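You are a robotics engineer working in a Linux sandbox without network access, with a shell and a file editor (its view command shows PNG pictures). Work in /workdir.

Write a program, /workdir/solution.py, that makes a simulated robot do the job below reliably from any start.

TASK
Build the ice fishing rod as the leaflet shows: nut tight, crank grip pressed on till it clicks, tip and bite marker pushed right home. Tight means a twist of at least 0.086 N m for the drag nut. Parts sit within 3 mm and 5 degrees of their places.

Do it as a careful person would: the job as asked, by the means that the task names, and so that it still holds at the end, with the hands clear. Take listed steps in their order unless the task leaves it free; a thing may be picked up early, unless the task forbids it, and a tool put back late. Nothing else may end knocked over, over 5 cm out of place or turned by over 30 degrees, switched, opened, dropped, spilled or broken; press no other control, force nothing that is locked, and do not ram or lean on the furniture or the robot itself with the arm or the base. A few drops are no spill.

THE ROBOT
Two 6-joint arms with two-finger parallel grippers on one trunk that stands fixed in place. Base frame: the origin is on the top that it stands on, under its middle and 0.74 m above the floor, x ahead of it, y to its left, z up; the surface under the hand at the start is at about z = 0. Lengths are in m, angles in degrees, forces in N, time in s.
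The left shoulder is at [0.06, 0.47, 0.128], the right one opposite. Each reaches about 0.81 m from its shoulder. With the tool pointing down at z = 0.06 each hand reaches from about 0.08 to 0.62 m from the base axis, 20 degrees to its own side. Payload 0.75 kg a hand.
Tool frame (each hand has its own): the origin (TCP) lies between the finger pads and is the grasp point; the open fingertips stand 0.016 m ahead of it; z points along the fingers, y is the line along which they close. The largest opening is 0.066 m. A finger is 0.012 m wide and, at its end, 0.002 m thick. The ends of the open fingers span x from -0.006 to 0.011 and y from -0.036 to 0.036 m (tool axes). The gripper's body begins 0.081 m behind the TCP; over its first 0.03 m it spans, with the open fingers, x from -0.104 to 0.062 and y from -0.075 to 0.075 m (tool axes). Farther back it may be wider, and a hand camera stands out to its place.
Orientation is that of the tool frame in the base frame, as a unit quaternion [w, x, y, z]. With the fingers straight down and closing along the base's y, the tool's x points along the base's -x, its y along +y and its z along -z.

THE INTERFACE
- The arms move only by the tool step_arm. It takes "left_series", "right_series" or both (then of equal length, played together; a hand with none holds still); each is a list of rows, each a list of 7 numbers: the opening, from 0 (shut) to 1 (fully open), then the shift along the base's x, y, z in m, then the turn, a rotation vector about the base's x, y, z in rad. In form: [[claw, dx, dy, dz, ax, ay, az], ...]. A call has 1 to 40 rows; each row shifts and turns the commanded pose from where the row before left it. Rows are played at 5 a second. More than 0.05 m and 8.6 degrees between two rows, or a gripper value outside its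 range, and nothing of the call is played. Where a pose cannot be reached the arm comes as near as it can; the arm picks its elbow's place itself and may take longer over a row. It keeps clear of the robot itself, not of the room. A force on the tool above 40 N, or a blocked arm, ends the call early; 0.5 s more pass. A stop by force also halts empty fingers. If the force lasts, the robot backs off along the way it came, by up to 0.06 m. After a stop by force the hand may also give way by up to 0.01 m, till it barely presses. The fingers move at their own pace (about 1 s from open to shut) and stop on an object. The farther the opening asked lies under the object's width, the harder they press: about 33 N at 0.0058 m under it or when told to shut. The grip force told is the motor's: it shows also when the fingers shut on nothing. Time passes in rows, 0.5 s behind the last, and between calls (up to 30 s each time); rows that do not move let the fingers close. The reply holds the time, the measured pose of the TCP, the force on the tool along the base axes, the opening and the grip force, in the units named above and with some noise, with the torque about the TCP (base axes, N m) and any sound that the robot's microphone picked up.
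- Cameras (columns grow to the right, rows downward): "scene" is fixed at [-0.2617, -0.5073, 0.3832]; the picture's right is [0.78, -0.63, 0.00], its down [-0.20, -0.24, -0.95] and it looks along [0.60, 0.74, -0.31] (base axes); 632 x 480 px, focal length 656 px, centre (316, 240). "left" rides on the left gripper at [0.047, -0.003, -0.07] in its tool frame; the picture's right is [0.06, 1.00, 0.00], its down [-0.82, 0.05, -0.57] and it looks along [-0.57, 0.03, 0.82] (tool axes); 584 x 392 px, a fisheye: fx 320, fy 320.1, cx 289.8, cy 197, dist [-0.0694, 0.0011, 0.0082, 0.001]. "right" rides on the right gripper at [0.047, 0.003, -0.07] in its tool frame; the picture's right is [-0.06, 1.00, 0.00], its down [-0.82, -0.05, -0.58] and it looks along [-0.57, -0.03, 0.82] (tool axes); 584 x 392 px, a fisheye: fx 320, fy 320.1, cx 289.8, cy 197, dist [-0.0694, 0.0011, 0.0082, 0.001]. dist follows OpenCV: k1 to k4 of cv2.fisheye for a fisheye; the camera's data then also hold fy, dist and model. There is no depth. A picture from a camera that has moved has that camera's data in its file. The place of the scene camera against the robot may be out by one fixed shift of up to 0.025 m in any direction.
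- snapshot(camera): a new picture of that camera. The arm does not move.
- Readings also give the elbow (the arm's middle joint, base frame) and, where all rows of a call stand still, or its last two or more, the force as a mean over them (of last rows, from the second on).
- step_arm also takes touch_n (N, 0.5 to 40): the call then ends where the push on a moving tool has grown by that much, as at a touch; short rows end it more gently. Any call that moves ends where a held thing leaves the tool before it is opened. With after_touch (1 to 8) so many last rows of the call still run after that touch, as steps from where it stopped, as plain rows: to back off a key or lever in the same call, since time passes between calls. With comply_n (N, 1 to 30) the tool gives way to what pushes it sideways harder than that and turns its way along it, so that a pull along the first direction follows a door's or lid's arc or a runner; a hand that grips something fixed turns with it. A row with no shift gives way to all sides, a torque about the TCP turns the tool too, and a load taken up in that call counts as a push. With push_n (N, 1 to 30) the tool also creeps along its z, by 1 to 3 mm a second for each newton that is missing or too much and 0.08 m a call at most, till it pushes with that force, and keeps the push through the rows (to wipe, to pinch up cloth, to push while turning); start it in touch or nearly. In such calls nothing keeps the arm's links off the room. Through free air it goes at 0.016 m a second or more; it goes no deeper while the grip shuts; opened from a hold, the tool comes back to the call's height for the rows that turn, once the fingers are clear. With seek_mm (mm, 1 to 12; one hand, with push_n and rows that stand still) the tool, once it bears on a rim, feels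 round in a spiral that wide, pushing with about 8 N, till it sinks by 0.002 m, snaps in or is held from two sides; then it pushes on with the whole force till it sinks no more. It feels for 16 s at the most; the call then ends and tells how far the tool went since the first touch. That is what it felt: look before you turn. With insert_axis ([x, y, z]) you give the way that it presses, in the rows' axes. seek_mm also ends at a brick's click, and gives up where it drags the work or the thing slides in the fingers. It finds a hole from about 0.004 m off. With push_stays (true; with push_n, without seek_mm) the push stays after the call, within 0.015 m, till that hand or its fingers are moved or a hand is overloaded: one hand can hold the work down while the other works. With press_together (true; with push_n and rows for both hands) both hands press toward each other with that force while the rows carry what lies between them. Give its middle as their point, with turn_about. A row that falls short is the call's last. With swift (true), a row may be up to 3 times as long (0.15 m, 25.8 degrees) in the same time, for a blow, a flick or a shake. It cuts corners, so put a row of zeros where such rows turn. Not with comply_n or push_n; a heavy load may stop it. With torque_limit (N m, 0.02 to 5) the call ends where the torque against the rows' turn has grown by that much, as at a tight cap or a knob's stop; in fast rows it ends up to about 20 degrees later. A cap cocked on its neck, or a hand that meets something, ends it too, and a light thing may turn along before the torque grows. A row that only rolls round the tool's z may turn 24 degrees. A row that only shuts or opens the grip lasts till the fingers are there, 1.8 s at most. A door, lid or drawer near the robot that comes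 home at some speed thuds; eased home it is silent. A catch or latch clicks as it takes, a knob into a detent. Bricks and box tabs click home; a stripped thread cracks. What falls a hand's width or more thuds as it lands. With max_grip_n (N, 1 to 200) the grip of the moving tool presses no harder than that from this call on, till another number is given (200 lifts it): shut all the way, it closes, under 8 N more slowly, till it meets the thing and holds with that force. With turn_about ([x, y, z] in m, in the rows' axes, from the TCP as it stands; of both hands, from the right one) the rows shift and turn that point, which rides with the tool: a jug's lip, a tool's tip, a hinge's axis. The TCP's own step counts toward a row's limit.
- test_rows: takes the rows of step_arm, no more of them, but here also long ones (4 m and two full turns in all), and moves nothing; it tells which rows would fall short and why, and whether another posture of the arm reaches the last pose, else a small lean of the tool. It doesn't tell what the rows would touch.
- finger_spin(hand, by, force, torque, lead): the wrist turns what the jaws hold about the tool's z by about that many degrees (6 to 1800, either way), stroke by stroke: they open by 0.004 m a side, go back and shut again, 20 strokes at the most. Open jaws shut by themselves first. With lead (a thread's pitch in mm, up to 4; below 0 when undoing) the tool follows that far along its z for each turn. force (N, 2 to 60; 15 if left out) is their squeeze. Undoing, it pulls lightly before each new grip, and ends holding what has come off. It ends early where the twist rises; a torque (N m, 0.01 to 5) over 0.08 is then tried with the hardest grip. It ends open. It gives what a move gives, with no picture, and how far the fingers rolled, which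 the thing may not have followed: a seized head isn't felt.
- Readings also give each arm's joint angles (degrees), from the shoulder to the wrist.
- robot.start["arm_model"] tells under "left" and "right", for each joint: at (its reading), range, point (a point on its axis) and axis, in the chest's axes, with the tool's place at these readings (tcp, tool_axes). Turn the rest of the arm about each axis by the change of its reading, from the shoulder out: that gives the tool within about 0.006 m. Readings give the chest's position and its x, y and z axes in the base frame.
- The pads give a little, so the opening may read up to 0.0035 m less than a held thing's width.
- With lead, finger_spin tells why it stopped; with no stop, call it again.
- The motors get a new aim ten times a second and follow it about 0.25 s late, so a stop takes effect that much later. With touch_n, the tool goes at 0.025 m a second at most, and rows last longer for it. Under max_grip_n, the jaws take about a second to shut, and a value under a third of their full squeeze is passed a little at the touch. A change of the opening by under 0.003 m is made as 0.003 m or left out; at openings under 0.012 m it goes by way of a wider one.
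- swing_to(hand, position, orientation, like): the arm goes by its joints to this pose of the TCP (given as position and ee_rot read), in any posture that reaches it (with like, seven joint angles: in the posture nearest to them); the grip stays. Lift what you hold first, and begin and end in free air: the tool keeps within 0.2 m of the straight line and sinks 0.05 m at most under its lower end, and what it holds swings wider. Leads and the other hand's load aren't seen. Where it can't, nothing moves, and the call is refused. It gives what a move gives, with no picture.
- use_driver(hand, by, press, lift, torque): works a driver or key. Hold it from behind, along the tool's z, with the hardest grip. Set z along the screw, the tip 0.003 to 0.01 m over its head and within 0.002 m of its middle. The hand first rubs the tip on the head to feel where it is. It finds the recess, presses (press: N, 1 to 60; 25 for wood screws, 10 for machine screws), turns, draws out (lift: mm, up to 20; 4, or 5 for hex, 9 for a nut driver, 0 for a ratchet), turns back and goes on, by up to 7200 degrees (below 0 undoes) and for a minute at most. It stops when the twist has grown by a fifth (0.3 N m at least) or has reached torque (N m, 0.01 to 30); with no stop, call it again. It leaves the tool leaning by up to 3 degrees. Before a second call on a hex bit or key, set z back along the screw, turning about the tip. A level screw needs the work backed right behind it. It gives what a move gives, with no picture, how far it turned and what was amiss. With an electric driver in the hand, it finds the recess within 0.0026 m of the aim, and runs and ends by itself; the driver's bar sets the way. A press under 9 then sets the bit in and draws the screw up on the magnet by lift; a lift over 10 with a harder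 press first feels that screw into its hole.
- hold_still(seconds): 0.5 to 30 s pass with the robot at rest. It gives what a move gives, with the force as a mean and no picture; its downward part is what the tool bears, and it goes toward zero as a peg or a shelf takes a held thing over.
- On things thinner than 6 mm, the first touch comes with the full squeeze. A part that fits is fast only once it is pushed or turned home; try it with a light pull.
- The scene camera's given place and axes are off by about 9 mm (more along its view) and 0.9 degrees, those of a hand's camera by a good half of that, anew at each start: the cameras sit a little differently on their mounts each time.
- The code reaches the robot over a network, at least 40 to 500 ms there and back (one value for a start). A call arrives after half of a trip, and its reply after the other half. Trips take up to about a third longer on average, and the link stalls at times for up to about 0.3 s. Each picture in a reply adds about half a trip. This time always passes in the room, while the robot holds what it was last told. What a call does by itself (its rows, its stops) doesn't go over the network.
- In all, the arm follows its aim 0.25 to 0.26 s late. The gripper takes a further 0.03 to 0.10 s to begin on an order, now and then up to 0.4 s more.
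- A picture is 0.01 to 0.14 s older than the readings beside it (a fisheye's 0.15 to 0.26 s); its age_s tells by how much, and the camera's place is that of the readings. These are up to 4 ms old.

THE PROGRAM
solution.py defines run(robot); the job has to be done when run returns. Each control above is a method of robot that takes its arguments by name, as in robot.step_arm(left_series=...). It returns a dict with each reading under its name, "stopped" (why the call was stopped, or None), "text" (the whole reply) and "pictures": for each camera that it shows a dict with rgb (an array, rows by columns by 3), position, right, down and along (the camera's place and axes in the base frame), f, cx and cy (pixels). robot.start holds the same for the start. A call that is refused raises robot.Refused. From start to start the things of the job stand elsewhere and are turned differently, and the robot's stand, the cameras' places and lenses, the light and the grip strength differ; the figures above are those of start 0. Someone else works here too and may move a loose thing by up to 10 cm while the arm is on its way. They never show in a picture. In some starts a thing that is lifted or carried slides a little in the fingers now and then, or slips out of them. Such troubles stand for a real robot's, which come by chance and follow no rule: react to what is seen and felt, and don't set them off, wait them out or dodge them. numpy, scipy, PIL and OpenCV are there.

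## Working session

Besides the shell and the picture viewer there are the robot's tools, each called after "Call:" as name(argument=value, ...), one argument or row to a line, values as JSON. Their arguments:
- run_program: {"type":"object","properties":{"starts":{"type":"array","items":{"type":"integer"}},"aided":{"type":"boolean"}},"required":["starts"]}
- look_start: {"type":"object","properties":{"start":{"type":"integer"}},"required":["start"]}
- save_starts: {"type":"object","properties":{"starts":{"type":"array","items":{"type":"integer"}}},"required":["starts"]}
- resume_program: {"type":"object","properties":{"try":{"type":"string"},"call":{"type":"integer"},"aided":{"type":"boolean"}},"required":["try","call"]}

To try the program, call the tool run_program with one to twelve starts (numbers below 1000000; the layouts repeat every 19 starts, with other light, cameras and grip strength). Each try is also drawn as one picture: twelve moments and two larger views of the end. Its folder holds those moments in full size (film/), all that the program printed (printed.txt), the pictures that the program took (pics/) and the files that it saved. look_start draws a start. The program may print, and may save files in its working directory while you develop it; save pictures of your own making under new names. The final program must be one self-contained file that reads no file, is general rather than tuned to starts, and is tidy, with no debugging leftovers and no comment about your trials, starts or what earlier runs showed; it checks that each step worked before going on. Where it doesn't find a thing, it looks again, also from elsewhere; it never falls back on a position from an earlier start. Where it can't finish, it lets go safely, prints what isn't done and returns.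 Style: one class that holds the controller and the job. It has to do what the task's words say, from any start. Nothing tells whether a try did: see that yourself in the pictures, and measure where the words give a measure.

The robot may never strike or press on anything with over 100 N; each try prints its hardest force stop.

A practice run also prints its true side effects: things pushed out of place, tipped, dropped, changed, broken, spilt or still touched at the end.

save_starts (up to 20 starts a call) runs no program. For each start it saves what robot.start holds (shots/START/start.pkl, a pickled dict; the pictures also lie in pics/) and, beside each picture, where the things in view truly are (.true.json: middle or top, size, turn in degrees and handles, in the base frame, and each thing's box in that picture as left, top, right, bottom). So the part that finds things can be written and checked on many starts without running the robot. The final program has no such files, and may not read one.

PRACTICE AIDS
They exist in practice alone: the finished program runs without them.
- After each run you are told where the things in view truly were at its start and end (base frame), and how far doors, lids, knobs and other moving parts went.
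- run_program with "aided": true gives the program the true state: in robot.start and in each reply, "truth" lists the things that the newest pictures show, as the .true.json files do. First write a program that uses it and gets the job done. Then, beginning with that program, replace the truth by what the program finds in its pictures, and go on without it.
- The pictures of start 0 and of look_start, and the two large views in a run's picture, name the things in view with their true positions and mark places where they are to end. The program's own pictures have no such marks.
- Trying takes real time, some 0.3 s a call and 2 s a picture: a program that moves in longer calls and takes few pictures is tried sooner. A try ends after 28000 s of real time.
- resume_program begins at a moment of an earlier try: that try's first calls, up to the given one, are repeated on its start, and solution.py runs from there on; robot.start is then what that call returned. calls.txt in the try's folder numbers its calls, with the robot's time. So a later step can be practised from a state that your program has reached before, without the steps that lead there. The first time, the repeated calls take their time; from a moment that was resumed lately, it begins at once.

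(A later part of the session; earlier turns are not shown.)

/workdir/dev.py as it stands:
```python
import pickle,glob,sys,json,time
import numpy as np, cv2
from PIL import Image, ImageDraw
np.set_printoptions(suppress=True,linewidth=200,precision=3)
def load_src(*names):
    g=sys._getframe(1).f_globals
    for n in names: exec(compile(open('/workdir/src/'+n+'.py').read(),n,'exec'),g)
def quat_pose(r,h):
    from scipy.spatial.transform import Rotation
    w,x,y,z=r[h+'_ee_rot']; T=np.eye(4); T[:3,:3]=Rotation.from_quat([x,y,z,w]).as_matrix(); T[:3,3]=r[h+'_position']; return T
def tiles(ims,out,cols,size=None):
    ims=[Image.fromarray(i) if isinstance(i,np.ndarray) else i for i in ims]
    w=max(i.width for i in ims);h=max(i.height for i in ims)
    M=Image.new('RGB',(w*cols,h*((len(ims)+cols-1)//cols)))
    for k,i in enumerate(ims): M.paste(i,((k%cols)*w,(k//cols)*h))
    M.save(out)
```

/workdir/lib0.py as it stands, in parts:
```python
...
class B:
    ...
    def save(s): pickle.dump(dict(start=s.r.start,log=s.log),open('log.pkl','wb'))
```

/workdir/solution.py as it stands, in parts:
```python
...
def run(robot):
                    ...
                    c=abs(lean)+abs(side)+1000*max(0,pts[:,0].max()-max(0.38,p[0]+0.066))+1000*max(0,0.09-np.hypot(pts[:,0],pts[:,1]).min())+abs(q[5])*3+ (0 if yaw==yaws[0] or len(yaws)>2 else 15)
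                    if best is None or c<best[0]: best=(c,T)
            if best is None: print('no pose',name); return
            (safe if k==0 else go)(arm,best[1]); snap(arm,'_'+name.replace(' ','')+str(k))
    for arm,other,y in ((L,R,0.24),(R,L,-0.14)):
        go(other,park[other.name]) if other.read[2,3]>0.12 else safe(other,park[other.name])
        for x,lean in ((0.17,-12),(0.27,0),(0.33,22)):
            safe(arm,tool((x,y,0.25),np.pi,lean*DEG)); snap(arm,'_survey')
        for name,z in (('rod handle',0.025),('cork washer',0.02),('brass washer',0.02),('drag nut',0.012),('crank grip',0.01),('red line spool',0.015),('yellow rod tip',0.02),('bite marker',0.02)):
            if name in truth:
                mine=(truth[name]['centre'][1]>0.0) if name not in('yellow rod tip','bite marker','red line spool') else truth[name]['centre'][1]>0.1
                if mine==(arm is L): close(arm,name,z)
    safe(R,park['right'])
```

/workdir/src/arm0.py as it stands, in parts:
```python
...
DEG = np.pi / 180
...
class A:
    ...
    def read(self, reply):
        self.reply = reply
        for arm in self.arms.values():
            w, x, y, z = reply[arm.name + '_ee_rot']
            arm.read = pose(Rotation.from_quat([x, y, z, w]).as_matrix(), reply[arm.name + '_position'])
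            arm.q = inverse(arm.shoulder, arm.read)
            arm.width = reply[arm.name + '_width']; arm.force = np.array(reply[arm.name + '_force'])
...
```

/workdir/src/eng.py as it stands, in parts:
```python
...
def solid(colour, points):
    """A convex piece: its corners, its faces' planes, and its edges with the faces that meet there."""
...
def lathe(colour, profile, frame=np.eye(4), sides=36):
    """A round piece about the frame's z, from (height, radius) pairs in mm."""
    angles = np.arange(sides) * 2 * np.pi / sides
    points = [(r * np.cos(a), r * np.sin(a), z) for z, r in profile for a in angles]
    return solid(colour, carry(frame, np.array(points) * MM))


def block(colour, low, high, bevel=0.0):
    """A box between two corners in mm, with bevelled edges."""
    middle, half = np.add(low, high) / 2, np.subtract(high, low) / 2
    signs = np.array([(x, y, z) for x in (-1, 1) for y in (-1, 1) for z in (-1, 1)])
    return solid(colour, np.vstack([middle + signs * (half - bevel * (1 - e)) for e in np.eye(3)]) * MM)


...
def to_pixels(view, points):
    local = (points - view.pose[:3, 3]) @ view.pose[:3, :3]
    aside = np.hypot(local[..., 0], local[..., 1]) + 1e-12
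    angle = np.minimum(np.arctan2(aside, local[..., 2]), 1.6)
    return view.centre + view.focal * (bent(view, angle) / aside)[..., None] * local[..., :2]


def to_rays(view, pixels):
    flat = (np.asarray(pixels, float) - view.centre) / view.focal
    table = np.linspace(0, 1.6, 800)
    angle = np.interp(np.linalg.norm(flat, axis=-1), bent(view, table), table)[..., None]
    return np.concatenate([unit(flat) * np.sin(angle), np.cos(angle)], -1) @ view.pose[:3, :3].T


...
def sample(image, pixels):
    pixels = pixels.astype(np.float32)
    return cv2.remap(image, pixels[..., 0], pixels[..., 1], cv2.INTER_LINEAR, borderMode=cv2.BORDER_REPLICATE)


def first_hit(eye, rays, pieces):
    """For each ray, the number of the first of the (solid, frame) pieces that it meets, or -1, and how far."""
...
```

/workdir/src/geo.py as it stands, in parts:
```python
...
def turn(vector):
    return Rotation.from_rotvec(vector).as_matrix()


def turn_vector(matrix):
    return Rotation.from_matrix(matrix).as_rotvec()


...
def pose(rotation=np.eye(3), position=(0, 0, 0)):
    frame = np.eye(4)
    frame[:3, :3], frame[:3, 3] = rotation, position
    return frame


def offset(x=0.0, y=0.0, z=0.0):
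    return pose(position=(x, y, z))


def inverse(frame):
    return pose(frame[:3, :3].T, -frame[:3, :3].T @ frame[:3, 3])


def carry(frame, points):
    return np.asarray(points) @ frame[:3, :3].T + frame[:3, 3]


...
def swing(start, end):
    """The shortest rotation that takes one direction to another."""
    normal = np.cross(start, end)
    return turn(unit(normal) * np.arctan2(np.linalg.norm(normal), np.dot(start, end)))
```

View /tmp/a.png

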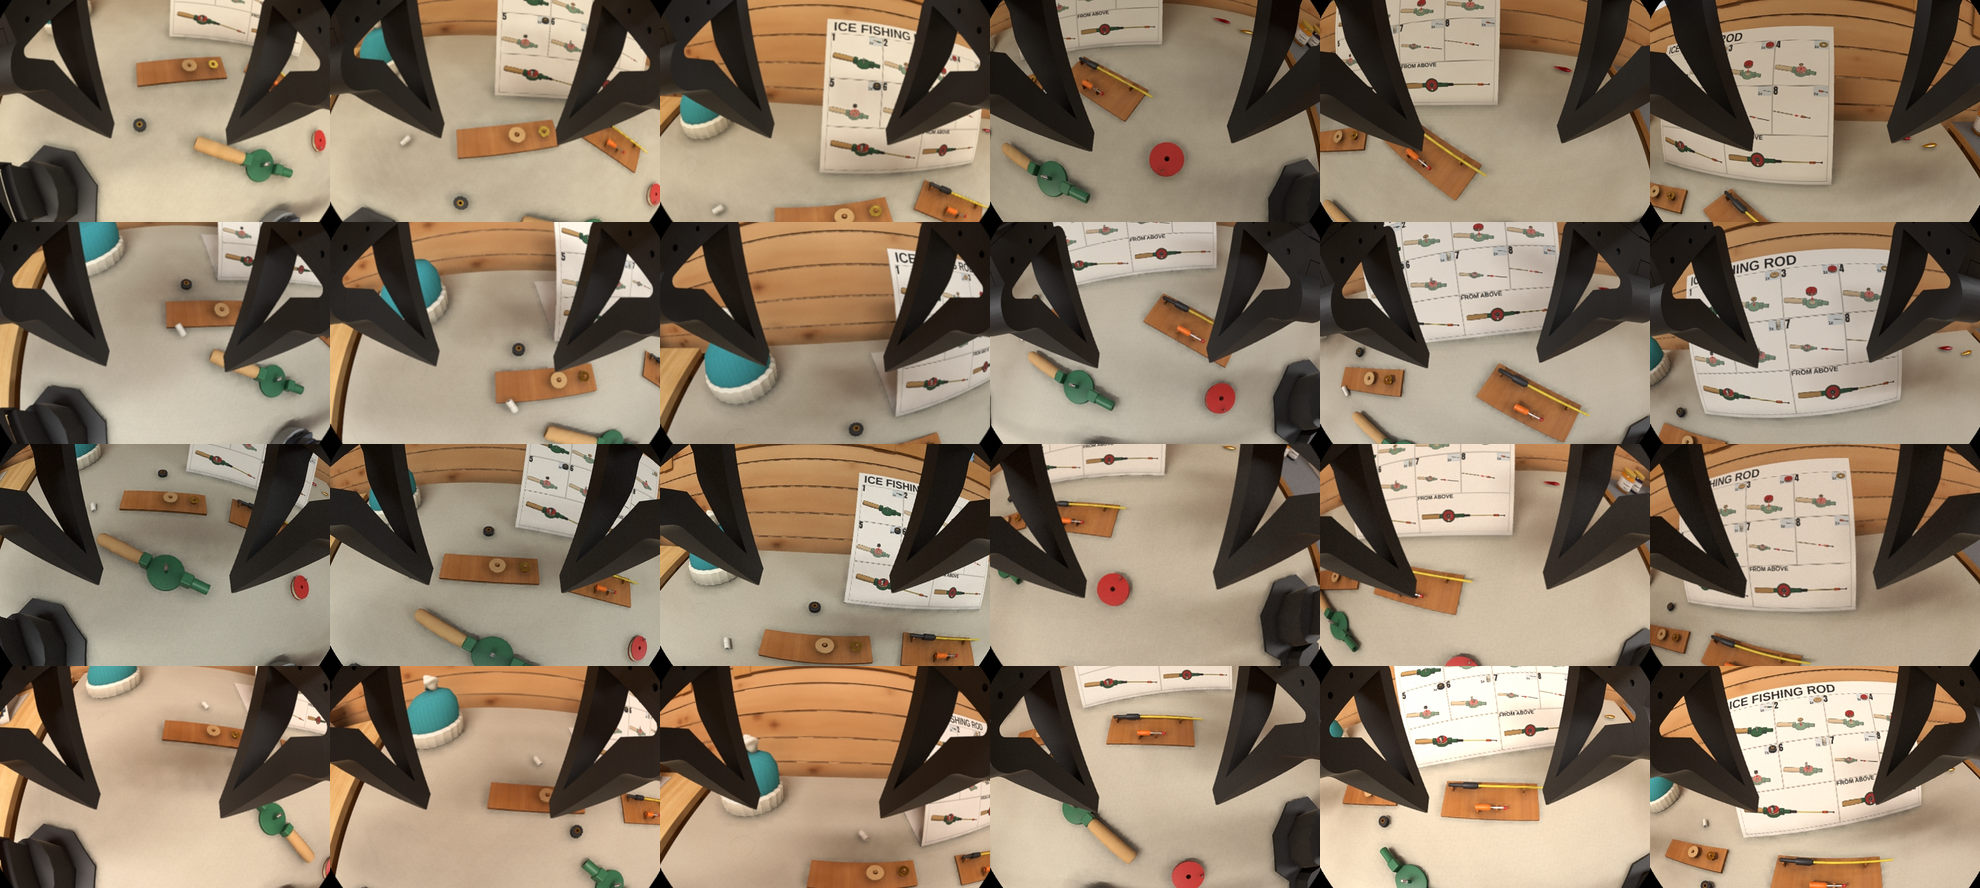

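```bash
cd /workdir; cat > src/fit.py <<'E'


# ---------------------------------------------------------------- seeing

def tones(rgb):
    """Log brightness, and log red and blue against green."""
    logs = np.log(np.maximum(rgb, 0) + 0.06)
    return np.stack([logs.mean(-1), logs[..., 0] - logs[..., 1], logs[..., 2] - logs[..., 1]], -1)


def likeness(colour, tone):
    """How well tones match a colour of the palette, from 0 to 1."""
    low, high = np.array(PALETTE[colour]).reshape(3, 2).T
    beyond = np.maximum(np.maximum(low - tone, tone - high), 0) / TONE_SOFTNESS
    return np.exp(-0.5 * np.sum(beyond * beyond, -1))


def make_view(picture, frame):
    """A picture with its camera, its colours balanced on the table top."""
    rgb = cv2.GaussianBlur(picture['rgb'].astype(np.float32) / 255, (0, 0), 0.6)
    some = rgb[::3, ::3].reshape(-1, 3)
    light, red, blue = tones(some).T
    plain = (light > np.percentile(light, 95) - 0.55) & (red < 0.22) & (red > -0.1) & (blue > -0.3)
    white = np.median(some[plain] if plain.sum() > 100 else some, axis=0)
    view = Record(rgb=rgb / white, pose=frame, dist=picture['dist'], centre=np.array([picture['cx'], picture['cy']]),
                  focal=np.array([picture['f'], picture['fy']]), maps={})
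    rows, columns = np.indices(rgb.shape[:2])
    inside = np.hypot(columns - view.centre[0], rows - view.centre[1]) < 0.95 * view.focal[0]
    view.free = np.pad(inside[3:-3, 3:-3], 3).astype(np.float32)
    return view


def find_borders(view, marks, reach):
    """Look along each mark's normal for its colour border: how far out it lies, and how clear it is."""
    steps = np.arange(-reach - 3, reach + 3.01, 0.5)
    line = marks.pixels[:, None] + steps[:, None] * marks.normals[:, None]
    aside = (marks.normals[:, ::-1] * (1, -1))[:, None]
    colours = sum(sample(view.rgb, line + k * aside) for k in (-1, 0, 1)) / 3
    tone = tones(colours)
    inner, outer = (tone[:, :-12] + tone[:, 2:-10]) / 2, (tone[:, 10:-2] + tone[:, 12:]) / 2
    fits = np.ones(inner.shape[:2])
    for colour in set(marks.inside) & set(PALETTE):
        rows = marks.inside == colour
        fits[rows] *= likeness(colour, inner[rows]) * (1 - SELF_CONTRAST.get(colour, 0.85) * likeness(colour, outer[rows]))
    for colour in set(marks.outside) & set(PALETTE):
        rows = (marks.outside == colour) & ~np.isin(marks.inside, list(PALETTE))
        fits[rows] *= likeness(colour, outer[rows]) * (1 - 0.85 * likeness(colour, inner[rows]))
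    slope = np.linalg.norm((colours[:, 7:-5] - colours[:, 5:-7]) @ CONTRAST, axis=-1)
    slope /= np.sqrt(colours[:, 6:-6].mean(-1) + 0.15)
    peak = np.zeros(slope.shape, bool)
    peak[:, 1:-1] = (slope[:, 1:-1] >= slope[:, :-2]) & (slope[:, 1:-1] > slope[:, 2:])
    clear = peak * fits * slope ** 2 / (slope ** 2 + FAINT ** 2)
    best = np.argmax(clear * np.sqrt(slope) / (1 + 0.5 * (steps[6:-6] / reach) ** 2), 1).clip(1, slope.shape[1] - 2)
    rows = np.arange(len(best))
    before, at, after = (slope[rows, best + k] for k in (-1, 0, 1))
    between = np.clip((before - after) / (2 * (before - 2 * at + after) - 1e-9), -1, 1)
    return steps[6:-6][best] + 0.5 * between, clear[rows, best]


def pixel_slopes(view, marks, frame, centre):
    """How far each mark moves along its normal with a shift of the part and a turn about the centre."""
    points = carry(frame, marks.points)
    moved = np.stack([to_pixels(view, points + 1e-6 * e) for e in np.eye(3)], 1) - to_pixels(view, points)[:, None]
    slopes = np.sum(moved * marks.normals[:, None], -1) / 1e-6
    return np.c_[slopes, np.cross(points - centre, slopes)]


def change(frame, step, centre):
    """The frame turned about the centre and shifted."""
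    rotation = turn(step[3:])
    return pose(rotation, centre + step[:3] - rotation @ centre) @ frame


def difference(frame, other, middle):
    """The shift of the part's middle and the turn that lead from the other frame to this one."""
    return np.r_[carry(frame, middle) - carry(other, middle), turn_vector(frame[:3, :3] @ other[:3, :3].T)]


def fit(view, part, frame, prior, firmness, others=(), reaches=(8, 5, 3, 2, 2)):
    """Move a part's frame till its outline lies on the picture's borders, held by a prior of that information."""
    for reach in reaches:
        marks = outline(view, part.solids, frame, others)
        if len(marks.points) < 12:
            return Record(frame=frame, score=0.0, seen=0.0, information=np.zeros((6, 6)))
        gaps, clear = find_borders(view, marks, reach)
        centre = carry(frame, part.middle)
        slopes = pixel_slopes(view, marks, frame, centre)
        drift, step = difference(frame, prior, part.middle), np.zeros(6)
        for width in np.geomspace(reach, max(0.25 * reach, 0.7), 5):
            weights = clear / (1 + ((gaps - slopes @ step) / width) ** 2) ** 2 / (0.6 + 0.35 * reach) ** 2
            information = slopes.T @ (weights[:, None] * slopes)
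            step = np.linalg.solve(information + firmness, slopes.T @ (weights * gaps) - firmness @ drift)
        frame = change(frame, step, centre)
    support = clear * np.exp(-0.5 * (gaps - slopes @ step) ** 2)
    return Record(frame=frame, score=support.mean(), seen=len(gaps) / marks.all, information=information,
                  marks=marks, gaps=gaps - slopes @ step, support=support)


def firm(shift, tilt, spin, axis=UP, rise=None):
    """The information of a prior from its spreads: across and along an axis, against and about it."""
    along = np.outer(axis, axis)
    information = np.zeros((6, 6))
    information[:3, :3] = (np.eye(3) - along) / shift ** 2 + along / (rise or shift) ** 2
    information[3:, 3:] = (np.eye(3) - along) / tilt ** 2 + along / spin ** 2
    return information
E
cat > src/pal.py <<'E'
TONE_SOFTNESS = np.array([0.15, 0.06, 0.06])
CONTRAST = np.array([[0.33, 1.0, 0.0], [0.34, -1.0, -1.0], [0.33, 0.0, 1.0]])
FAINT = 0.015
SELF_CONTRAST = {'white': 0.3, 'black': 0.6}
PALETTE = {
    'green': (-1.6, 0.0, -1.0, -0.3, -0.55, -0.05),
    'red': (-1.5, 0.0, 0.5, 1.6, -0.1, 0.35),
    'black': (-3.0, -0.8, -0.15, 0.15, -0.1, 0.35),
    'cork': (-0.7, 0.2, 0.1, 0.3, -0.45, -0.15),
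    'brass': (-1.5, 0.0, 0.08, 0.35, -1.5, -0.5),
    'yellow': (-0.7, 0.2, -0.05, 0.15, -1.3, -0.4),
    'orange': (-1.0, 0.1, 0.55, 1.0, -1.1, -0.3),
    'white': (-0.15, 0.6, -0.04, 0.06, 0.0, 0.15),
}
E
cat >> dev.py <<'E'
def cam_pose(p):
    from scipy.spatial.transform import Rotation
    T=np.eye(4); T[:3,:3]=Rotation.from_matrix(np.array([p['right'],p['down'],p['along']]).T).as_matrix(); T[:3,3]=p['position']; return T
def snap(f):
    r=pickle.load(open(f,'rb')); h=list(r['pictures'])[0]; p=r['pictures'][h]
    return dict(hand=h,pic=p,cam=cam_pose(p),tool=quat_pose(r['last'],h),width=r['last'][h+'_width'],truth={t['name']:t for t in r.get('truth',[])},file=f,last=r['last'])
def overlay(pic,results,size=440,label='',pad=12,box=None):
    P=np.vstack([r.marks.pixels for r in results if hasattr(r,'marks')] or [np.array([[0,0],[583,391]])]) if box is None else np.array(box,float)
    c=(P.min(0)+P.max(0))/2; h=(P.max(0)-P.min(0)).max()/2+pad; s=size/(2*h)
    M=np.array([[s,0,size/2-s*c[0]],[0,s,size/2-s*c[1]]])
    im=cv2.warpAffine((255*(pic['rgb']/255.)**0.8).astype(np.uint8),M,(size,size),flags=cv2.INTER_CUBIC)
    for r in results:
        if not hasattr(r,'marks'): continue
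        for p,w in zip(r.marks.pixels,r.support):
            q=s*(p-c)+size/2
            cv2.circle(im,(int(q[0]*16),int(q[1]*16)),16,(0,255,255) if w>0.4 else (255,0,255),-1,cv2.LINE_AA,4)
    im=np.ascontiguousarray(im[::-1,::-1])
    cv2.putText(im,label,(3,12),cv2.FONT_HERSHEY_SIMPLEX,0.42,(0,0,0),3); cv2.putText(im,label,(3,12),cv2.FONT_HERSHEY_SIMPLEX,0.42,(255,255,0),1)
    return im
E
cat > ba_finger.py <<'E'
from dev import *
load_src('geo','eng','pal','fit')
from scipy.optimize import least_squares
obs=[]  # (group, pic, mount, width)
for f in sorted(glob.glob('runs/006_start2/snap*fing.pkl')):
    s=snap(f); obs.append(('2'+s['hand'],s['pic'],inverse(s['tool'])@s['cam'],s['width']))
for f in sorted(glob.glob('runs/008_start*/snap00[01]_left*.pkl')+glob.glob('runs/008_start*/snap*right_survey.pkl')):
    s=snap(f); obs.append((f.split('/')[1][9:]+s['hand'],s['pic'],inverse(s['tool'])@s['cam'],s['width']))
groups=sorted({o[0] for o in obs}); print(len(obs),len(groups))
def pts(d,w,side):
    x0,x1,t,X0,X1,g,T=d
    P=np.array([(x,y,16) for x in(x0,x1) for y in(0,t)]+[(x,y,-14) for x in(X0,X1) for y in(g,T)],float)
    P[:,1]=side*(P[:,1]+w*500); return P*MM
d=np.array([-1.5,4.5,0.6,-7,10,1,14.])
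def shape(d,w): return Record(solids=[solid('black',pts(d,w,s)) for s in(-1,1)],middle=np.zeros(3))
def keepfront(m):
    k=m.points[:,2]>-0.008
    for n in('points','pixels','normals','owner','inside','outside','edge','share'): setattr(m,n,getattr(m,n)[k])
    return m
_o=outline
outline=lambda *a,**k: keepfront(_o(*a,**k))
views=[make_view(o[1],o[2]) for o in obs]
G={g:np.zeros(6) for g in groups}
F=firm(6*MM,0.5*DEG,0.5*DEG)
for it in range(7):
    rows=[];res=[]
    for o,v in zip(obs,views):
        c=o[2][:3,3]; fr=change(np.eye(4),G[o[0]],c); sh=shape(d,o[3])
        m=outline(v,sh.solids,fr); reach=[35,25,12,6,3,2,2][it]
        gaps,clear=find_borders(v,m,reach)
        J=pixel_slopes(v,m,fr,c+G[o[0]][:3])
        # derivative of sample points by dims through barycentric least squares on the two ends of the edge
        D=np.zeros((len(gaps),len(d)))
        for k,(p,ow) in enumerate(zip(m.points,m.owner)):
            P=sh.solids[ow].points; e=sh.solids[ow].edges
            a,b=P[e[:,0]],P[e[:,1]]; t=np.clip(np.sum((p-a)*(b-a),1)/np.sum((b-a)**2,1),0,1); i=np.argmin(np.linalg.norm(a+t[:,None]*(b-a)-p,axis=1))
            for j in range(len(d)):
                dP=pts(d+np.eye(len(d))[j],o[3],(-1,1)[ow])-P
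                D[k,j]=J[k,:3]@((1-t[i])*dP[e[i,0]]+t[i]*dP[e[i,1]])
        rows.append((groups.index(o[0]),J,D,gaps,clear)); res.append(Record(marks=m,support=clear*np.exp(-.5*gaps**2)))
    n=len(d)+6*len(groups); x=np.zeros(n)
    for wd in np.geomspace(reach,max(reach/4,0.6),5):
        H=np.zeros((n,n));b=np.zeros(n); H[:len(d),:len(d)]+=np.eye(len(d))/3**2
        for gi,J,D,gaps,clear in rows:
            ix=np.r_[np.arange(len(d)),len(d)+6*gi+np.arange(6)]; A=np.c_[D,J]
            w=clear/(1+((gaps-A@x[ix])/wd)**2)**2/(0.6+.35*reach)**2
            H[np.ix_(ix,ix)]+=A.T@(w[:,None]*A); b[ix]+=A.T@(w*gaps)
        for gi,g in enumerate(groups):
            ix=len(d)+6*gi+np.arange(6); H[np.ix_(ix,ix)]+=F; b[ix]-=F@G[g]
        x=np.linalg.solve(H,b)
    d=d+x[:len(d)]
    for gi,g in enumerate(groups): G[g]=G[g]+x[len(d)+6*gi:][:6]
    print(it,d.round(2),np.mean([r.support.mean() for r in res]).round(3))
for g in groups:
    o=[o for o in obs if o[0]==g][0]; print(g,'given',(o[2][:3,3]*1000).round(1),'true',((o[2][:3,3]-G[g][:3])*1000).round(1),(G[g][3:]/DEG).round(2))
tiles([overlay(obs[k][1],[res[k]],label=obs[k][0]) for k in(0,2,3,4,5,8,12,20)],'/tmp/a.png',4)
E
python ba_finger.py
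```

```text
60 20
0 [ -1.93   7.91   2.11 -10.03  14.37   1.6   14.29] 0.035
1 [ -1.45   8.39   1.67 -10.36  14.75   2.02  13.78] 0.678
2 [ -1.3    8.6    1.42 -10.68  14.98   2.25  13.46] 0.856
3 [ -1.17   8.71   1.48 -11.37  15.07   2.67  13.56] 0.87
4 [ -1.11   8.75   1.53 -11.85  14.77   2.94  14.77] 0.878
5 [ -1.14   8.71   1.56 -12.    14.5    3.    15.51] 0.876
6 [ -1.19   8.66   1.58 -12.06  14.43   3.    15.57] 0.873
0left given [ 47.4  -3.2 -69.6] true [ 49.5  -1.4 -73.3] [ 0.18 -0.13  0.37]
0right given [ 47.7   2.9 -70.1] true [ 39.3   5.1 -58.4] [-0.02  0.11  0.34]
1left given [ 47.8  -3.2 -69.7] true [ 49.3  -5.8 -72.6] [ 0.03 -0.17  0.17]
1right given [ 44.4   2.7 -64.6] true [ 57.6   0.3 -77.7] [-0.05  0.08 -0.04]
2left given [ 47.5  -3.1 -69.6] true [ 52.7   4.4 -66.7] [ 0.14  0.27 -0.19]
2right given [ 47.7   2.9 -70.1] true [ 49.1  -0.7 -77.2] [ 0.35 -0.16  0.05]
3left given [ 47.7  -3.  -69.5] true [ 46.2  -2.8 -72.6] [ 0.26  0.02 -0.31]
3right given [ 48.2   2.7 -70.1] true [ 51.3   1.8 -77.8] [-0.32  0.13  0.2 ]
4left given [ 47.6  -2.9 -69.4] true [ 43.3  -3.3 -62.2] [0.21 0.27 0.24]
4right given [ 47.8   2.8 -70. ] true [ 40.3  -1.3 -63.5] [ 0.64 -0.13 -0.58]
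5left given [ 47.9  -2.9 -69.5] true [ 43.3   0.8 -70.3] [ 0.03 -0.69  0.43]
5right given [ 48.1   2.8 -69.9] true [ 46.9   3.2 -66.2] [-0.06  0.14 -0.16]
6left given [ 47.6  -3.  -69.7] true [ 50.5  -1.1 -72. ] [0.18 0.23 0.03]
6right given [ 48.1   2.7 -70.2] true [ 49.1   2.4 -72.6] [ 0.01 -0.31 -0.08]
7left given [ 47.6  -3.  -69.4] true [ 43.7  -7.  -68.7] [0.01 0.1  0.39]
7right given [ 48.2   2.8 -70. ] true [ 48.1   3.1 -72.2] [ 0.34 -0.26 -0.38]
8left given [ 47.7  -3.  -69.5] true [ 52.2  -3.4 -71.2] [ 0.09  0.32 -0.17]
8right given [ 48.1   3.2 -70.3] true [ 42.9  -0.9 -67.1] [ 0.15 -0.03 -0.38]
9left given [ 47.9  -2.5 -69.5] true [ 49.2   0.6 -71.2] [-0.02 -0.14  0.29]
9right given [ 48.    2.9 -70.2] true [ 49.7   1.1 -70.8] [0.01 0.33 0.02]
```

View /tmp/a.png

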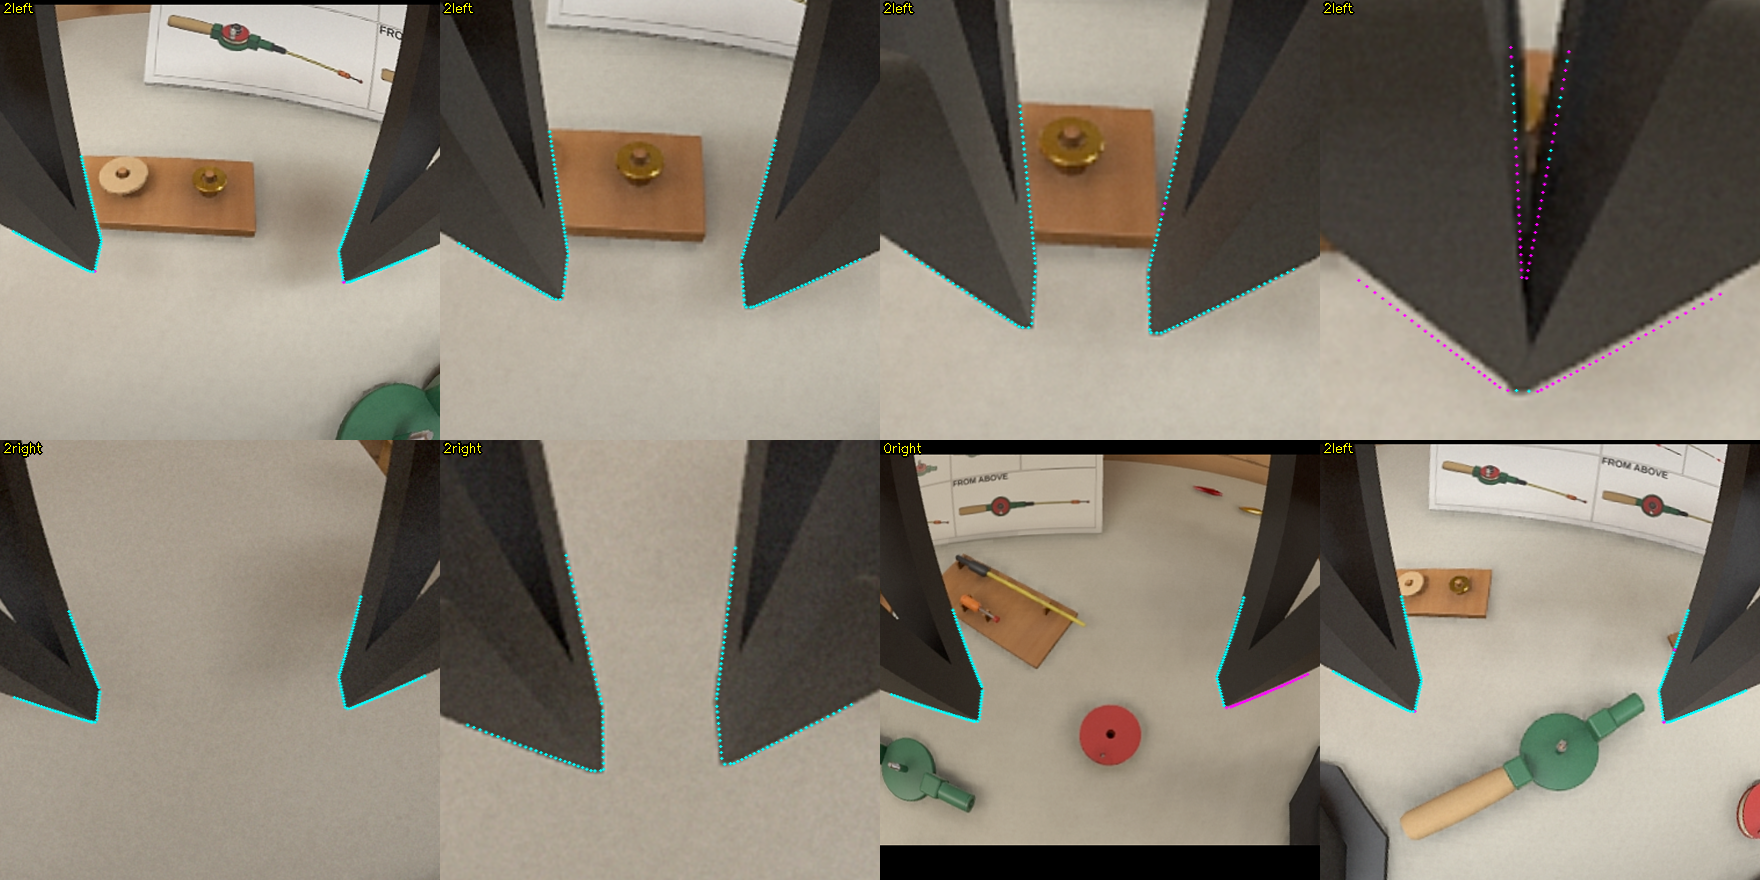

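```bash
cd /workdir; cat >> dev.py <<'E'
def truth_frame(name,t,g):
    rot_z,rot_y,pose,DEG=g['rot_z'],g['rot_y'],g['pose'],g['DEG']
    c=np.array(t['centre']); R=rot_z(t['yaw']*DEG); z0=t['foot_top_z'][0]
    if name=='rod handle': return pose(R,(c+R@[0.026,0,0])*[1,1,0])
    if name=='yellow rod tip': return pose(R@rot_y(np.pi/2),c-R@[0.1,0,0])
    if name=='bite marker': return pose(R@rot_y(np.pi/2),c-R@[0.029,0,0])
    if name=='crank grip': R=R@rot_y(-t['tilt']*DEG); return pose(R,c-R@[0,0,0.0125])
    if name in('tip rest','parts board'): z0=0
    return pose(R,[c[0],c[1],z0])
E
cat > src/fing.py <<'E'


def finger_solids(width, colour=None):
    """Both fingers at that opening in the tool frame: the tapered ends, then the knuckles."""
    end = [(x, y, 16) for x in (-1.2, 8.7) for y in (0, 1.6)] + [(x, y, -14) for x in (-12.1, 14.4) for y in (3, 15.6)]
    knuckle = [(x, y, -12) for x in (-13, 15) for y in (2, 16)] + [(x, y, -26) for x in (-18, 24) for y in (3, 44)]
    knuckle += [(x, y, -62) for x in (-26, 30) for y in (5, 52)]
    return [solid(shade, (np.array(points) + (0, width / 2 / MM, 0)) * (1, side, 1) * MM)
            for points, shade in ((end, colour), (knuckle, None)) for side in (-1, 1)]


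def finger_mask(view, solids, frame, margin=3):
    """Which pixels the fingers leave free."""
    rows, columns = view.free.shape
    grid = np.stack(np.meshgrid(np.arange(0.5, columns, 2), np.arange(0.5, rows, 2)), -1)
    which, _ = first_hit(view.pose[:3, 3], to_rays(view, grid.reshape(-1, 2)), [(piece, frame) for piece in solids])
    free = cv2.resize((which < 0).reshape(grid.shape[:2]).astype(np.float32), (columns, rows))
    return cv2.erode((free > 0.5).astype(np.float32), np.ones((2 * margin + 1,) * 2, np.uint8))
E
cat > devv.py <<'E'
from dev import *
import os
load_src('geo','eng','pal','fit','fing')
_mount={}
def calibrate(s):
    given=inverse(s['tool'])@s['cam']; v=make_view(s['pic'],given)
    part=Record(solids=finger_solids(s['width'],'black'),middle=given[:3,3]); best=None
    for along in (-0.012,0,0.012):
        r=fit(v,part,pose(position=along*given[:3,2]),np.eye(4),firm(7*MM,0.4*DEG,0.4*DEG),reaches=(35,25,12,6,3,2,2))
        if best is None or r.score>best.score: best=r
    return inverse(best.frame)@given,best
def mount(f):
    run=os.path.dirname(f); hand='left' if '_left' in f else 'right'
    if (run,hand) not in _mount:
        c=run+'/mount_'+hand+'.npy'
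        if not os.path.exists(c):
            m,b=calibrate(snap(sorted(glob.glob(run+'/snap*_'+hand+'*.pkl'))[0])); np.save(c,m); print(c,b.score,m[:3,3])
        _mount[run,hand]=np.load(c)
    return _mount[run,hand]
def view_of(f):
    s=snap(f); v=make_view(s['pic'],s['tool']@mount(f)); v.free=v.free*finger_mask(v,finger_solids(s['width']),s['tool']); return s,v
E
python - <<'E'
from devv import *
ims=[]
for f in ['runs/006_start2/snap000_leftfing.pkl','runs/006_start2/snap003_leftfing.pkl','runs/006_start2/snap005_rightfing.pkl','runs/006_start2/snap008_rightfing.pkl',glob.glob('runs/008_start0/*right_survey.pkl')[0],glob.glob('runs/008_start1/*right_survey.pkl')[0]]:
    t=time.time(); s,v=view_of(f); print(time.time()-t)
    im=(255*(s['pic']['rgb']/255)**.6).astype(np.uint8); e=cv2.morphologyEx(v.free,cv2.MORPH_GRADIENT,np.ones((2,2)))>0; im[e]=(255,0,0); ims.append(im)
tiles(ims,'/tmp/a.png',3)
E
```

```text
runs/006_start2/mount_left.npy 0.9852967803256224 [ 0.052  0.004 -0.067]
0.14169669151306152
0.03028583526611328
runs/006_start2/mount_right.npy 0.9893523260271785 [ 0.049  0.    -0.077]
0.10062217712402344
0.029254913330078125
runs/008_start0/mount_right.npy 0.9918365185488278 [ 0.04   0.005 -0.058]
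0.0956885814666748
runs/008_start1/mount_right.npy 0.9756708542748872 [ 0.057  0.    -0.078]
0.09784483909606934
```

View /tmp/a.png

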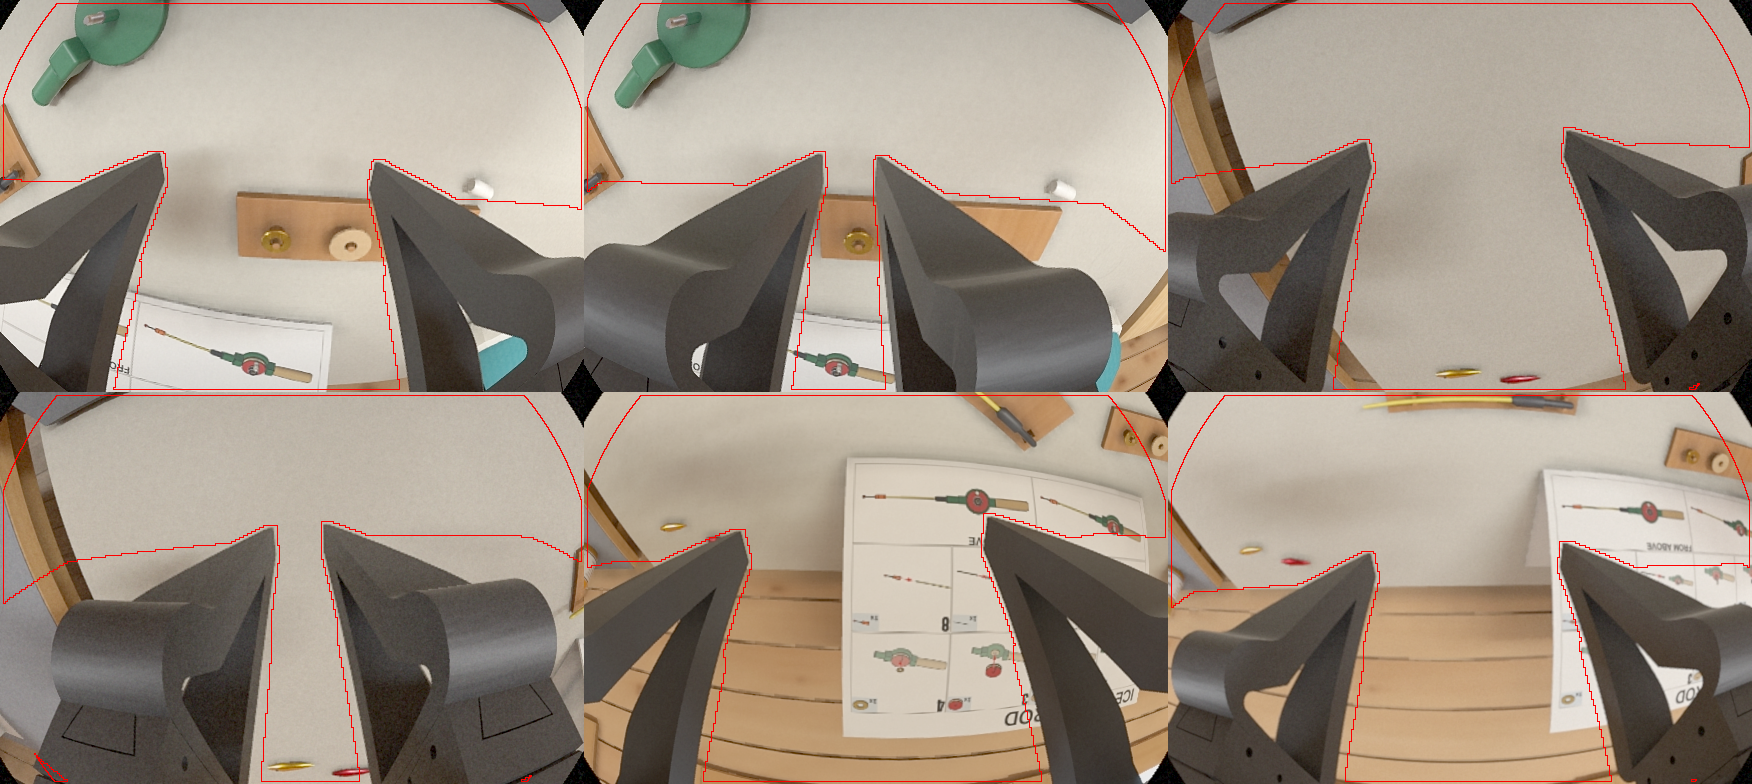

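```bash
cd /workdir; python - <<'E'
s=open('src/fing.py').read()
s=s.replace("[(x, y, -12) for x in (-13, 15) for y in (2, 16)] + [(x, y, -26) for x in (-18, 24) for y in (3, 44)]","[(x, y, -14) for x in (-12, 15) for y in (3, 16)] + [(x, y, -34) for x in (-19, 24) for y in (5, 44)]").replace("for y in (5, 52)","for y in (7, 52)")
open('src/fing.py','w').write(s)
E
cat > ba.py <<'E'
from devv import *
ALONG_X=pose(rot_y(np.pi/2))
def handle(d):
    ax=offset(z=d['az']*MM)@ALONG_X; ac=offset(z=d['cz']*MM)@ALONG_X
    return [lathe('green',[(0,d['r']),(d['t']-d['e'],d['r']),(d['t'],d['r']-d['e'])],sides=48),
      block('green',(d['b0'],-d['bw'],0),(d['b1'],d['bw'],d['bh']),d['bb']),
      block('green',(d['a0'],-d['aw'],0),(d['a1'],d['aw'],d['ah']),d['bb']),
      lathe('green',[(d['b1']-2,d['sr']),(d['s1']-d['se'],d['sr']),(d['s1'],d['sr']-d['se'])],ax),
      lathe('cork',[(d['c0'],d['cr']-d['ce']),(d['c0']+d['cl'],d['cr']),(d['a0']+0.5,d['cr1'])],ac),
      lathe(None,[(8,4),(24,4),(39,3.2),(40.5,2)],sides=12)]
def washer(c): return lambda d:[lathe(c,[(0,d['r']),(d['t'],d['r'])]),lathe('hole',[(d['t']-0.1,d['h']),(d['t']+0.05,d['h'])])]
def washer_peg(c): return lambda d:washer(c)(d)+[lathe(None,[(0,3.6),(6.3,3.2)],sides=12)]
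def spool(d): return [lathe('red',[(d['H']-d['t'],d['r']),(d['H'],d['r'])],sides=48),lathe('red',[(0,d['r']),(d['t'],d['r'])],sides=48),lathe('line',[(d['t'],d['l']),(d['H']-d['t'],d['l'])]),
   lathe('hole',[(d['H']-.1,d['h']),(d['H']+.05,d['h'])]),lathe('steel',[(d['H'],d['pr']),(d['pt']-d['pc'],d['pr']),(d['pt'],d['pq'])],offset(x=d['px']*MM),sides=16)]
def nut(d): return [lathe('black',[(d['z0'],d['r']),(d['H']-d['e'],d['r']),(d['H'],d['r']-d['e'])]),lathe(None,[(0,d['b']),(d['z0'],d['b'])],sides=12),lathe('brass',[(d['H']-.1,d['i']),(d['H']+.05,d['i'])])]
def crank(d): return [lathe('white',[(0,d['r0']-d['e0']),(d['e0'],d['r0']),(d['L']-d['l1'],d['r1']),(d['L'],d['r1']-d['e1'])])]
def tip(d): return [lathe('black',[(0,d['pr']-d['pe']),(d['pe'],d['pr']),(d['f0']+.5,d['pr'])]),lathe('black',[(d['f0'],d['fr']-d['fe']),(d['f0']+d['fe'],d['fr']),(d['f1'],d['fr']),(d['f2'],d['fq'])]),
   lathe('yellow',[(d['f2']-.5,d['r0']),(d['L']-d['e'],d['r1']),(d['L'],d['r1']-d['e'])],sides=16)]
def marker(d): return [lathe('orange',[(0,d['r']),(d['l1'],d['r']),(d['l2'],d['q'])]),lathe(None,[(d['l2'],1.3),(d['b0'],1.3)],sides=8),lathe('red',[(d['b0'],d['br']-d['be']),(d['b0']+d['be'],d['br']),(d['L']-d['be'],d['br']),(d['L'],d['br']-d['be'])],sides=16)]
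SPEC={'handle':('rod handle',handle,dict(r=35,t=8,e=1,b0=35,b1=58,bw=10,bh=26,bb=1.5,a0=-53,a1=-35,aw=13,ah=27,az=14,cz=14,sr=9,s1=91,se=1,c0=-143,cr=13,ce=3,cl=4,cr1=13),dict(r=.03)),
'cork':('cork washer',washer_peg('cork'),dict(r=16,t=3,h=4.7),dict(r=.02,t=.2)),'brass':('brass washer',washer_peg('brass'),dict(r=11,t=2,h=4.7),dict(r=.02,t=.2)),
'spool':('red line spool',spool,dict(r=29,H=14,t=2,l=27,h=4.5,pr=2.2,pt=24.5,pc=2,pq=1,px=21),dict(r=.02,l=.1)),
'nut':('drag nut',nut,dict(r=12.1,z0=3,H=14,e=1,b=7,i=5),dict(r=.15,H=.02)),
'crank':('crank grip',crank,dict(r0=6.3,r1=6.5,e0=.8,L=25,l1=3,e1=2),dict(L=.02)),
'tip':('yellow rod tip',tip,dict(pr=4,pe=1.5,f0=24,fr=7,fe=1,f1=49,f2=54,fq=3.5,r0=2.6,r1=2,e=1,L=200),dict(L=.05)),
'marker':('bite marker',marker,dict(r=5.5,l1=26,l2=29,q=3,b0=51,br=3.5,be=1.5,L=58),dict(L=.05))}
def shift_search(v,part,fr,span=45):
    m=outline(v,part.solids,fr)
    if len(m.points)<10: return fr
    tone=tones(v.rgb); grid=np.stack(np.meshgrid(np.arange(-span,span+1,1.5),np.arange(-span,span+1,1.5)),-1).reshape(-1,2); sc=np.zeros(len(grid))
    for c in set(m.inside)&set(PALETTE):
        L=likeness(c,tone).astype(np.float32); k=m.inside==c
        sc+=(sample(L,grid[:,None]+(m.pixels[k]-2*m.normals[k])[None])-sample(L,grid[:,None]+(m.pixels[k]+2*m.normals[k])[None])).sum(1)
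    c=carry(fr,m.points).mean(0); p=to_pixels(v,c); a,b=to_rays(v,np.array([p,p+grid[np.argmax(sc)]]))
    return change(fr,np.r_[0,0,0,turn_vector(swing(a,b))],v.pose[:3,3])
def gather(key,files):
    name,build,d,_=SPEC[key]; sol=build(d); part=Record(solids=sol,middle=np.vstack([s.points for s in sol]).mean(0)); out=[]
    for f in files:
        s,v=view_of(f)
        if name not in s['truth']: continue
        tf=truth_frame(name,s['truth'][name],globals()); fr=shift_search(v,part,tf)
        F=firm(12*MM,3*DEG,(3 if key in('handle','spool') else .5)*DEG,tf[:3,2])
        r=fit(v,part,fr,fr,F,reaches=(14,8,5,3,2)); out.append(Record(s=s,v=v,tf=tf,prior=fr,F=F,r=r,frame=r.frame))
    return out
def adjust(key,obs,iters=6):
    name,build,d,sig=SPEC[key]; d=dict(d); d0=dict(d); keys=list(d); n=len(keys)
    for it in range(iters):
        sol=build(d); mid=np.vstack([s.points for s in sol]).mean(0); reach=[5,4,3,2,2,2,2,2][it]
        dP=[np.stack(x,-1) for x in zip(*[[(b.points-a.points)/.05 for a,b in zip(sol,build({**d,k:d[k]+.05}))] for k in keys])]
        rows=[]
        for o in obs:
            m=outline(o.v,sol,o.frame,count=400)
            if len(m.points)<10: continue
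            gaps,clear=find_borders(o.v,m,reach); c=carry(o.frame,mid); J=pixel_slopes(o.v,m,o.frame,c); D=np.zeros((len(gaps),n))
            for ow in set(m.owner):
                k=m.owner==ow; P=sol[ow].points; e=sol[ow].edges; a,b=P[e[:,0]],P[e[:,1]]; p=m.points[k][:,None]
                t=np.clip(np.sum((p-a)*(b-a),-1)/np.sum((b-a)**2,1),0,1); i=np.argmin(np.linalg.norm(a+t[...,None]*(b-a)-p,axis=-1),1); t=t[np.arange(len(i)),i][:,None,None]
                D[k]=np.einsum('ki,kij->kj',J[k,:3]@o.frame[:3,:3],(1-t)*dP[ow][e[i,0]]+t*dP[ow][e[i,1]])
            o.r=Record(marks=m,support=clear*np.exp(-.5*gaps**2),gaps=gaps); o.r.score=o.r.support.mean(); o.x=np.zeros(6)
            rows.append((o,J,D,gaps,clear,c,difference(o.frame,o.prior,mid)))
        x=np.zeros(n); P0=np.array([1/sig.get(k,1.5)**2 for k in keys])*np.array([30 if k in sig else 1 for k in keys])
        for wd in np.geomspace(reach,max(reach/4,.7),4):
            H=np.diag(P0); b=-P0*np.array([d[k]-d0[k] for k in keys]); back=[]
            for o,J,D,gaps,clear,c,dr in rows:
                w=clear/(1+((gaps-D@x-J@o.x)/wd)**2)**2/(.6+.35*reach)**2
                A=np.linalg.inv(J.T@(w[:,None]*J)+o.F); B=J.T@(w[:,None]*D); g=J.T@(w*gaps)-o.F@dr
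                H+=D.T@(w[:,None]*D)-B.T@A@B; b+=D.T@(w*gaps)-B.T@A@g; back.append((o,A,B,g))
            x=np.linalg.solve(H,b)
            for o,A,B,g in back: o.x=A@(g-B@x)
        for o,J,D,gaps,clear,c,dr in rows: o.frame=change(o.frame,o.x,c)
        for k,e in zip(keys,x): d[k]+=e
    print(key,len(obs),'score',np.mean([o.r.score for o in obs]).round(2),{k:float(round(v,2)) for k,v in d.items()})
    return d
TAGS={'handle':('handle','socket'),'cork':('board','washer'),'brass':('board','washer'),'spool':('spool',),'nut':('nut',),'crank':('crank',),'tip':('tip','marker'),'marker':('marker',)}
if __name__=='__main__':
    ims=[]
    for key in sys.argv[1:]:
        files=[f for f in sorted(glob.glob('runs/005_start1/snap*.pkl')+glob.glob('runs/008_start*/snap*.pkl')) if any(t in f.split('/')[-1] for t in TAGS[key])]
        obs=gather(key,files); print([round(float(o.r.score),2) for o in obs])
        good=[o for o in obs if o.r.score>0.35 and o.r.seen>0.12]; d=adjust(key,good)
        pickle.dump([(o.s['file'],o.tf,o.frame,o.r.score) for o in good],open('/tmp/ba_%s.pkl'%key,'wb'))
        k=16//len(sys.argv[1:])
        ims+=[overlay(o.s['pic'],[o.r],size=400,label=o.s['file'][5:30]+' %.2f'%o.r.score) for o in good[::max(1,len(good)//k)][:k]]
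    tiles(ims,'/tmp/a.png',4)
E
time python ba.py handle spool | grep -v mount
```

```text
[0.61, 0.62, 0.33, 0.48, 0.69, 0.67, 0.48, 0.61, 0.48, 0.62, 0.64, 0.56, 0.71, 0.6, 0.69, 0.58, 0.67, 0.57, 0.65, 0.59, 0.72, 0.42, 0.69, 0.57, 0.74, 0.58, 0.69, 0.58, 0.7, 0.56, 0.67, 0.65]
handle 31 score 0.84 {'r': 35.0, 't': 7.36, 'e': 0.8, 'b0': 31.79, 'b1': 54.26, 'bw': 10.66, 'bh': 24.98, 'bb': 2.16, 'a0': -50.38, 'a1': -32.32, 'aw': 11.89, 'ah': 25.84, 'az': 13.69, 'cz': 14.03, 'sr': 9.58, 's1': 87.34, 'se': 2.97, 'c0': -146.88, 'cr': 14.2, 'ce': 1.71, 'cl': 5.41, 'cr1': 12.6}
[0.85, 0.71, 0.67, 0.56, 0.88, 0.82, 0.86, 0.76, 0.65, 0.82, 0.86, 0.78, 0.86, 0.67, 0.82, 0.82, 0.86, 0.8, 0.76, 0.71, 0.87, 0.83, 0.63, 0.57]
spool 24 score 0.81 {'r': 29.0, 'H': 13.0, 't': 1.33, 'l': 27.0, 'h': 4.22, 'pr': 1.85, 'pt': 23.85, 'pc': 2.5, 'pq': 0.96, 'px': 22.53}
real	0m9.701s
user	0m9.537s
sys	0m0.503s
```

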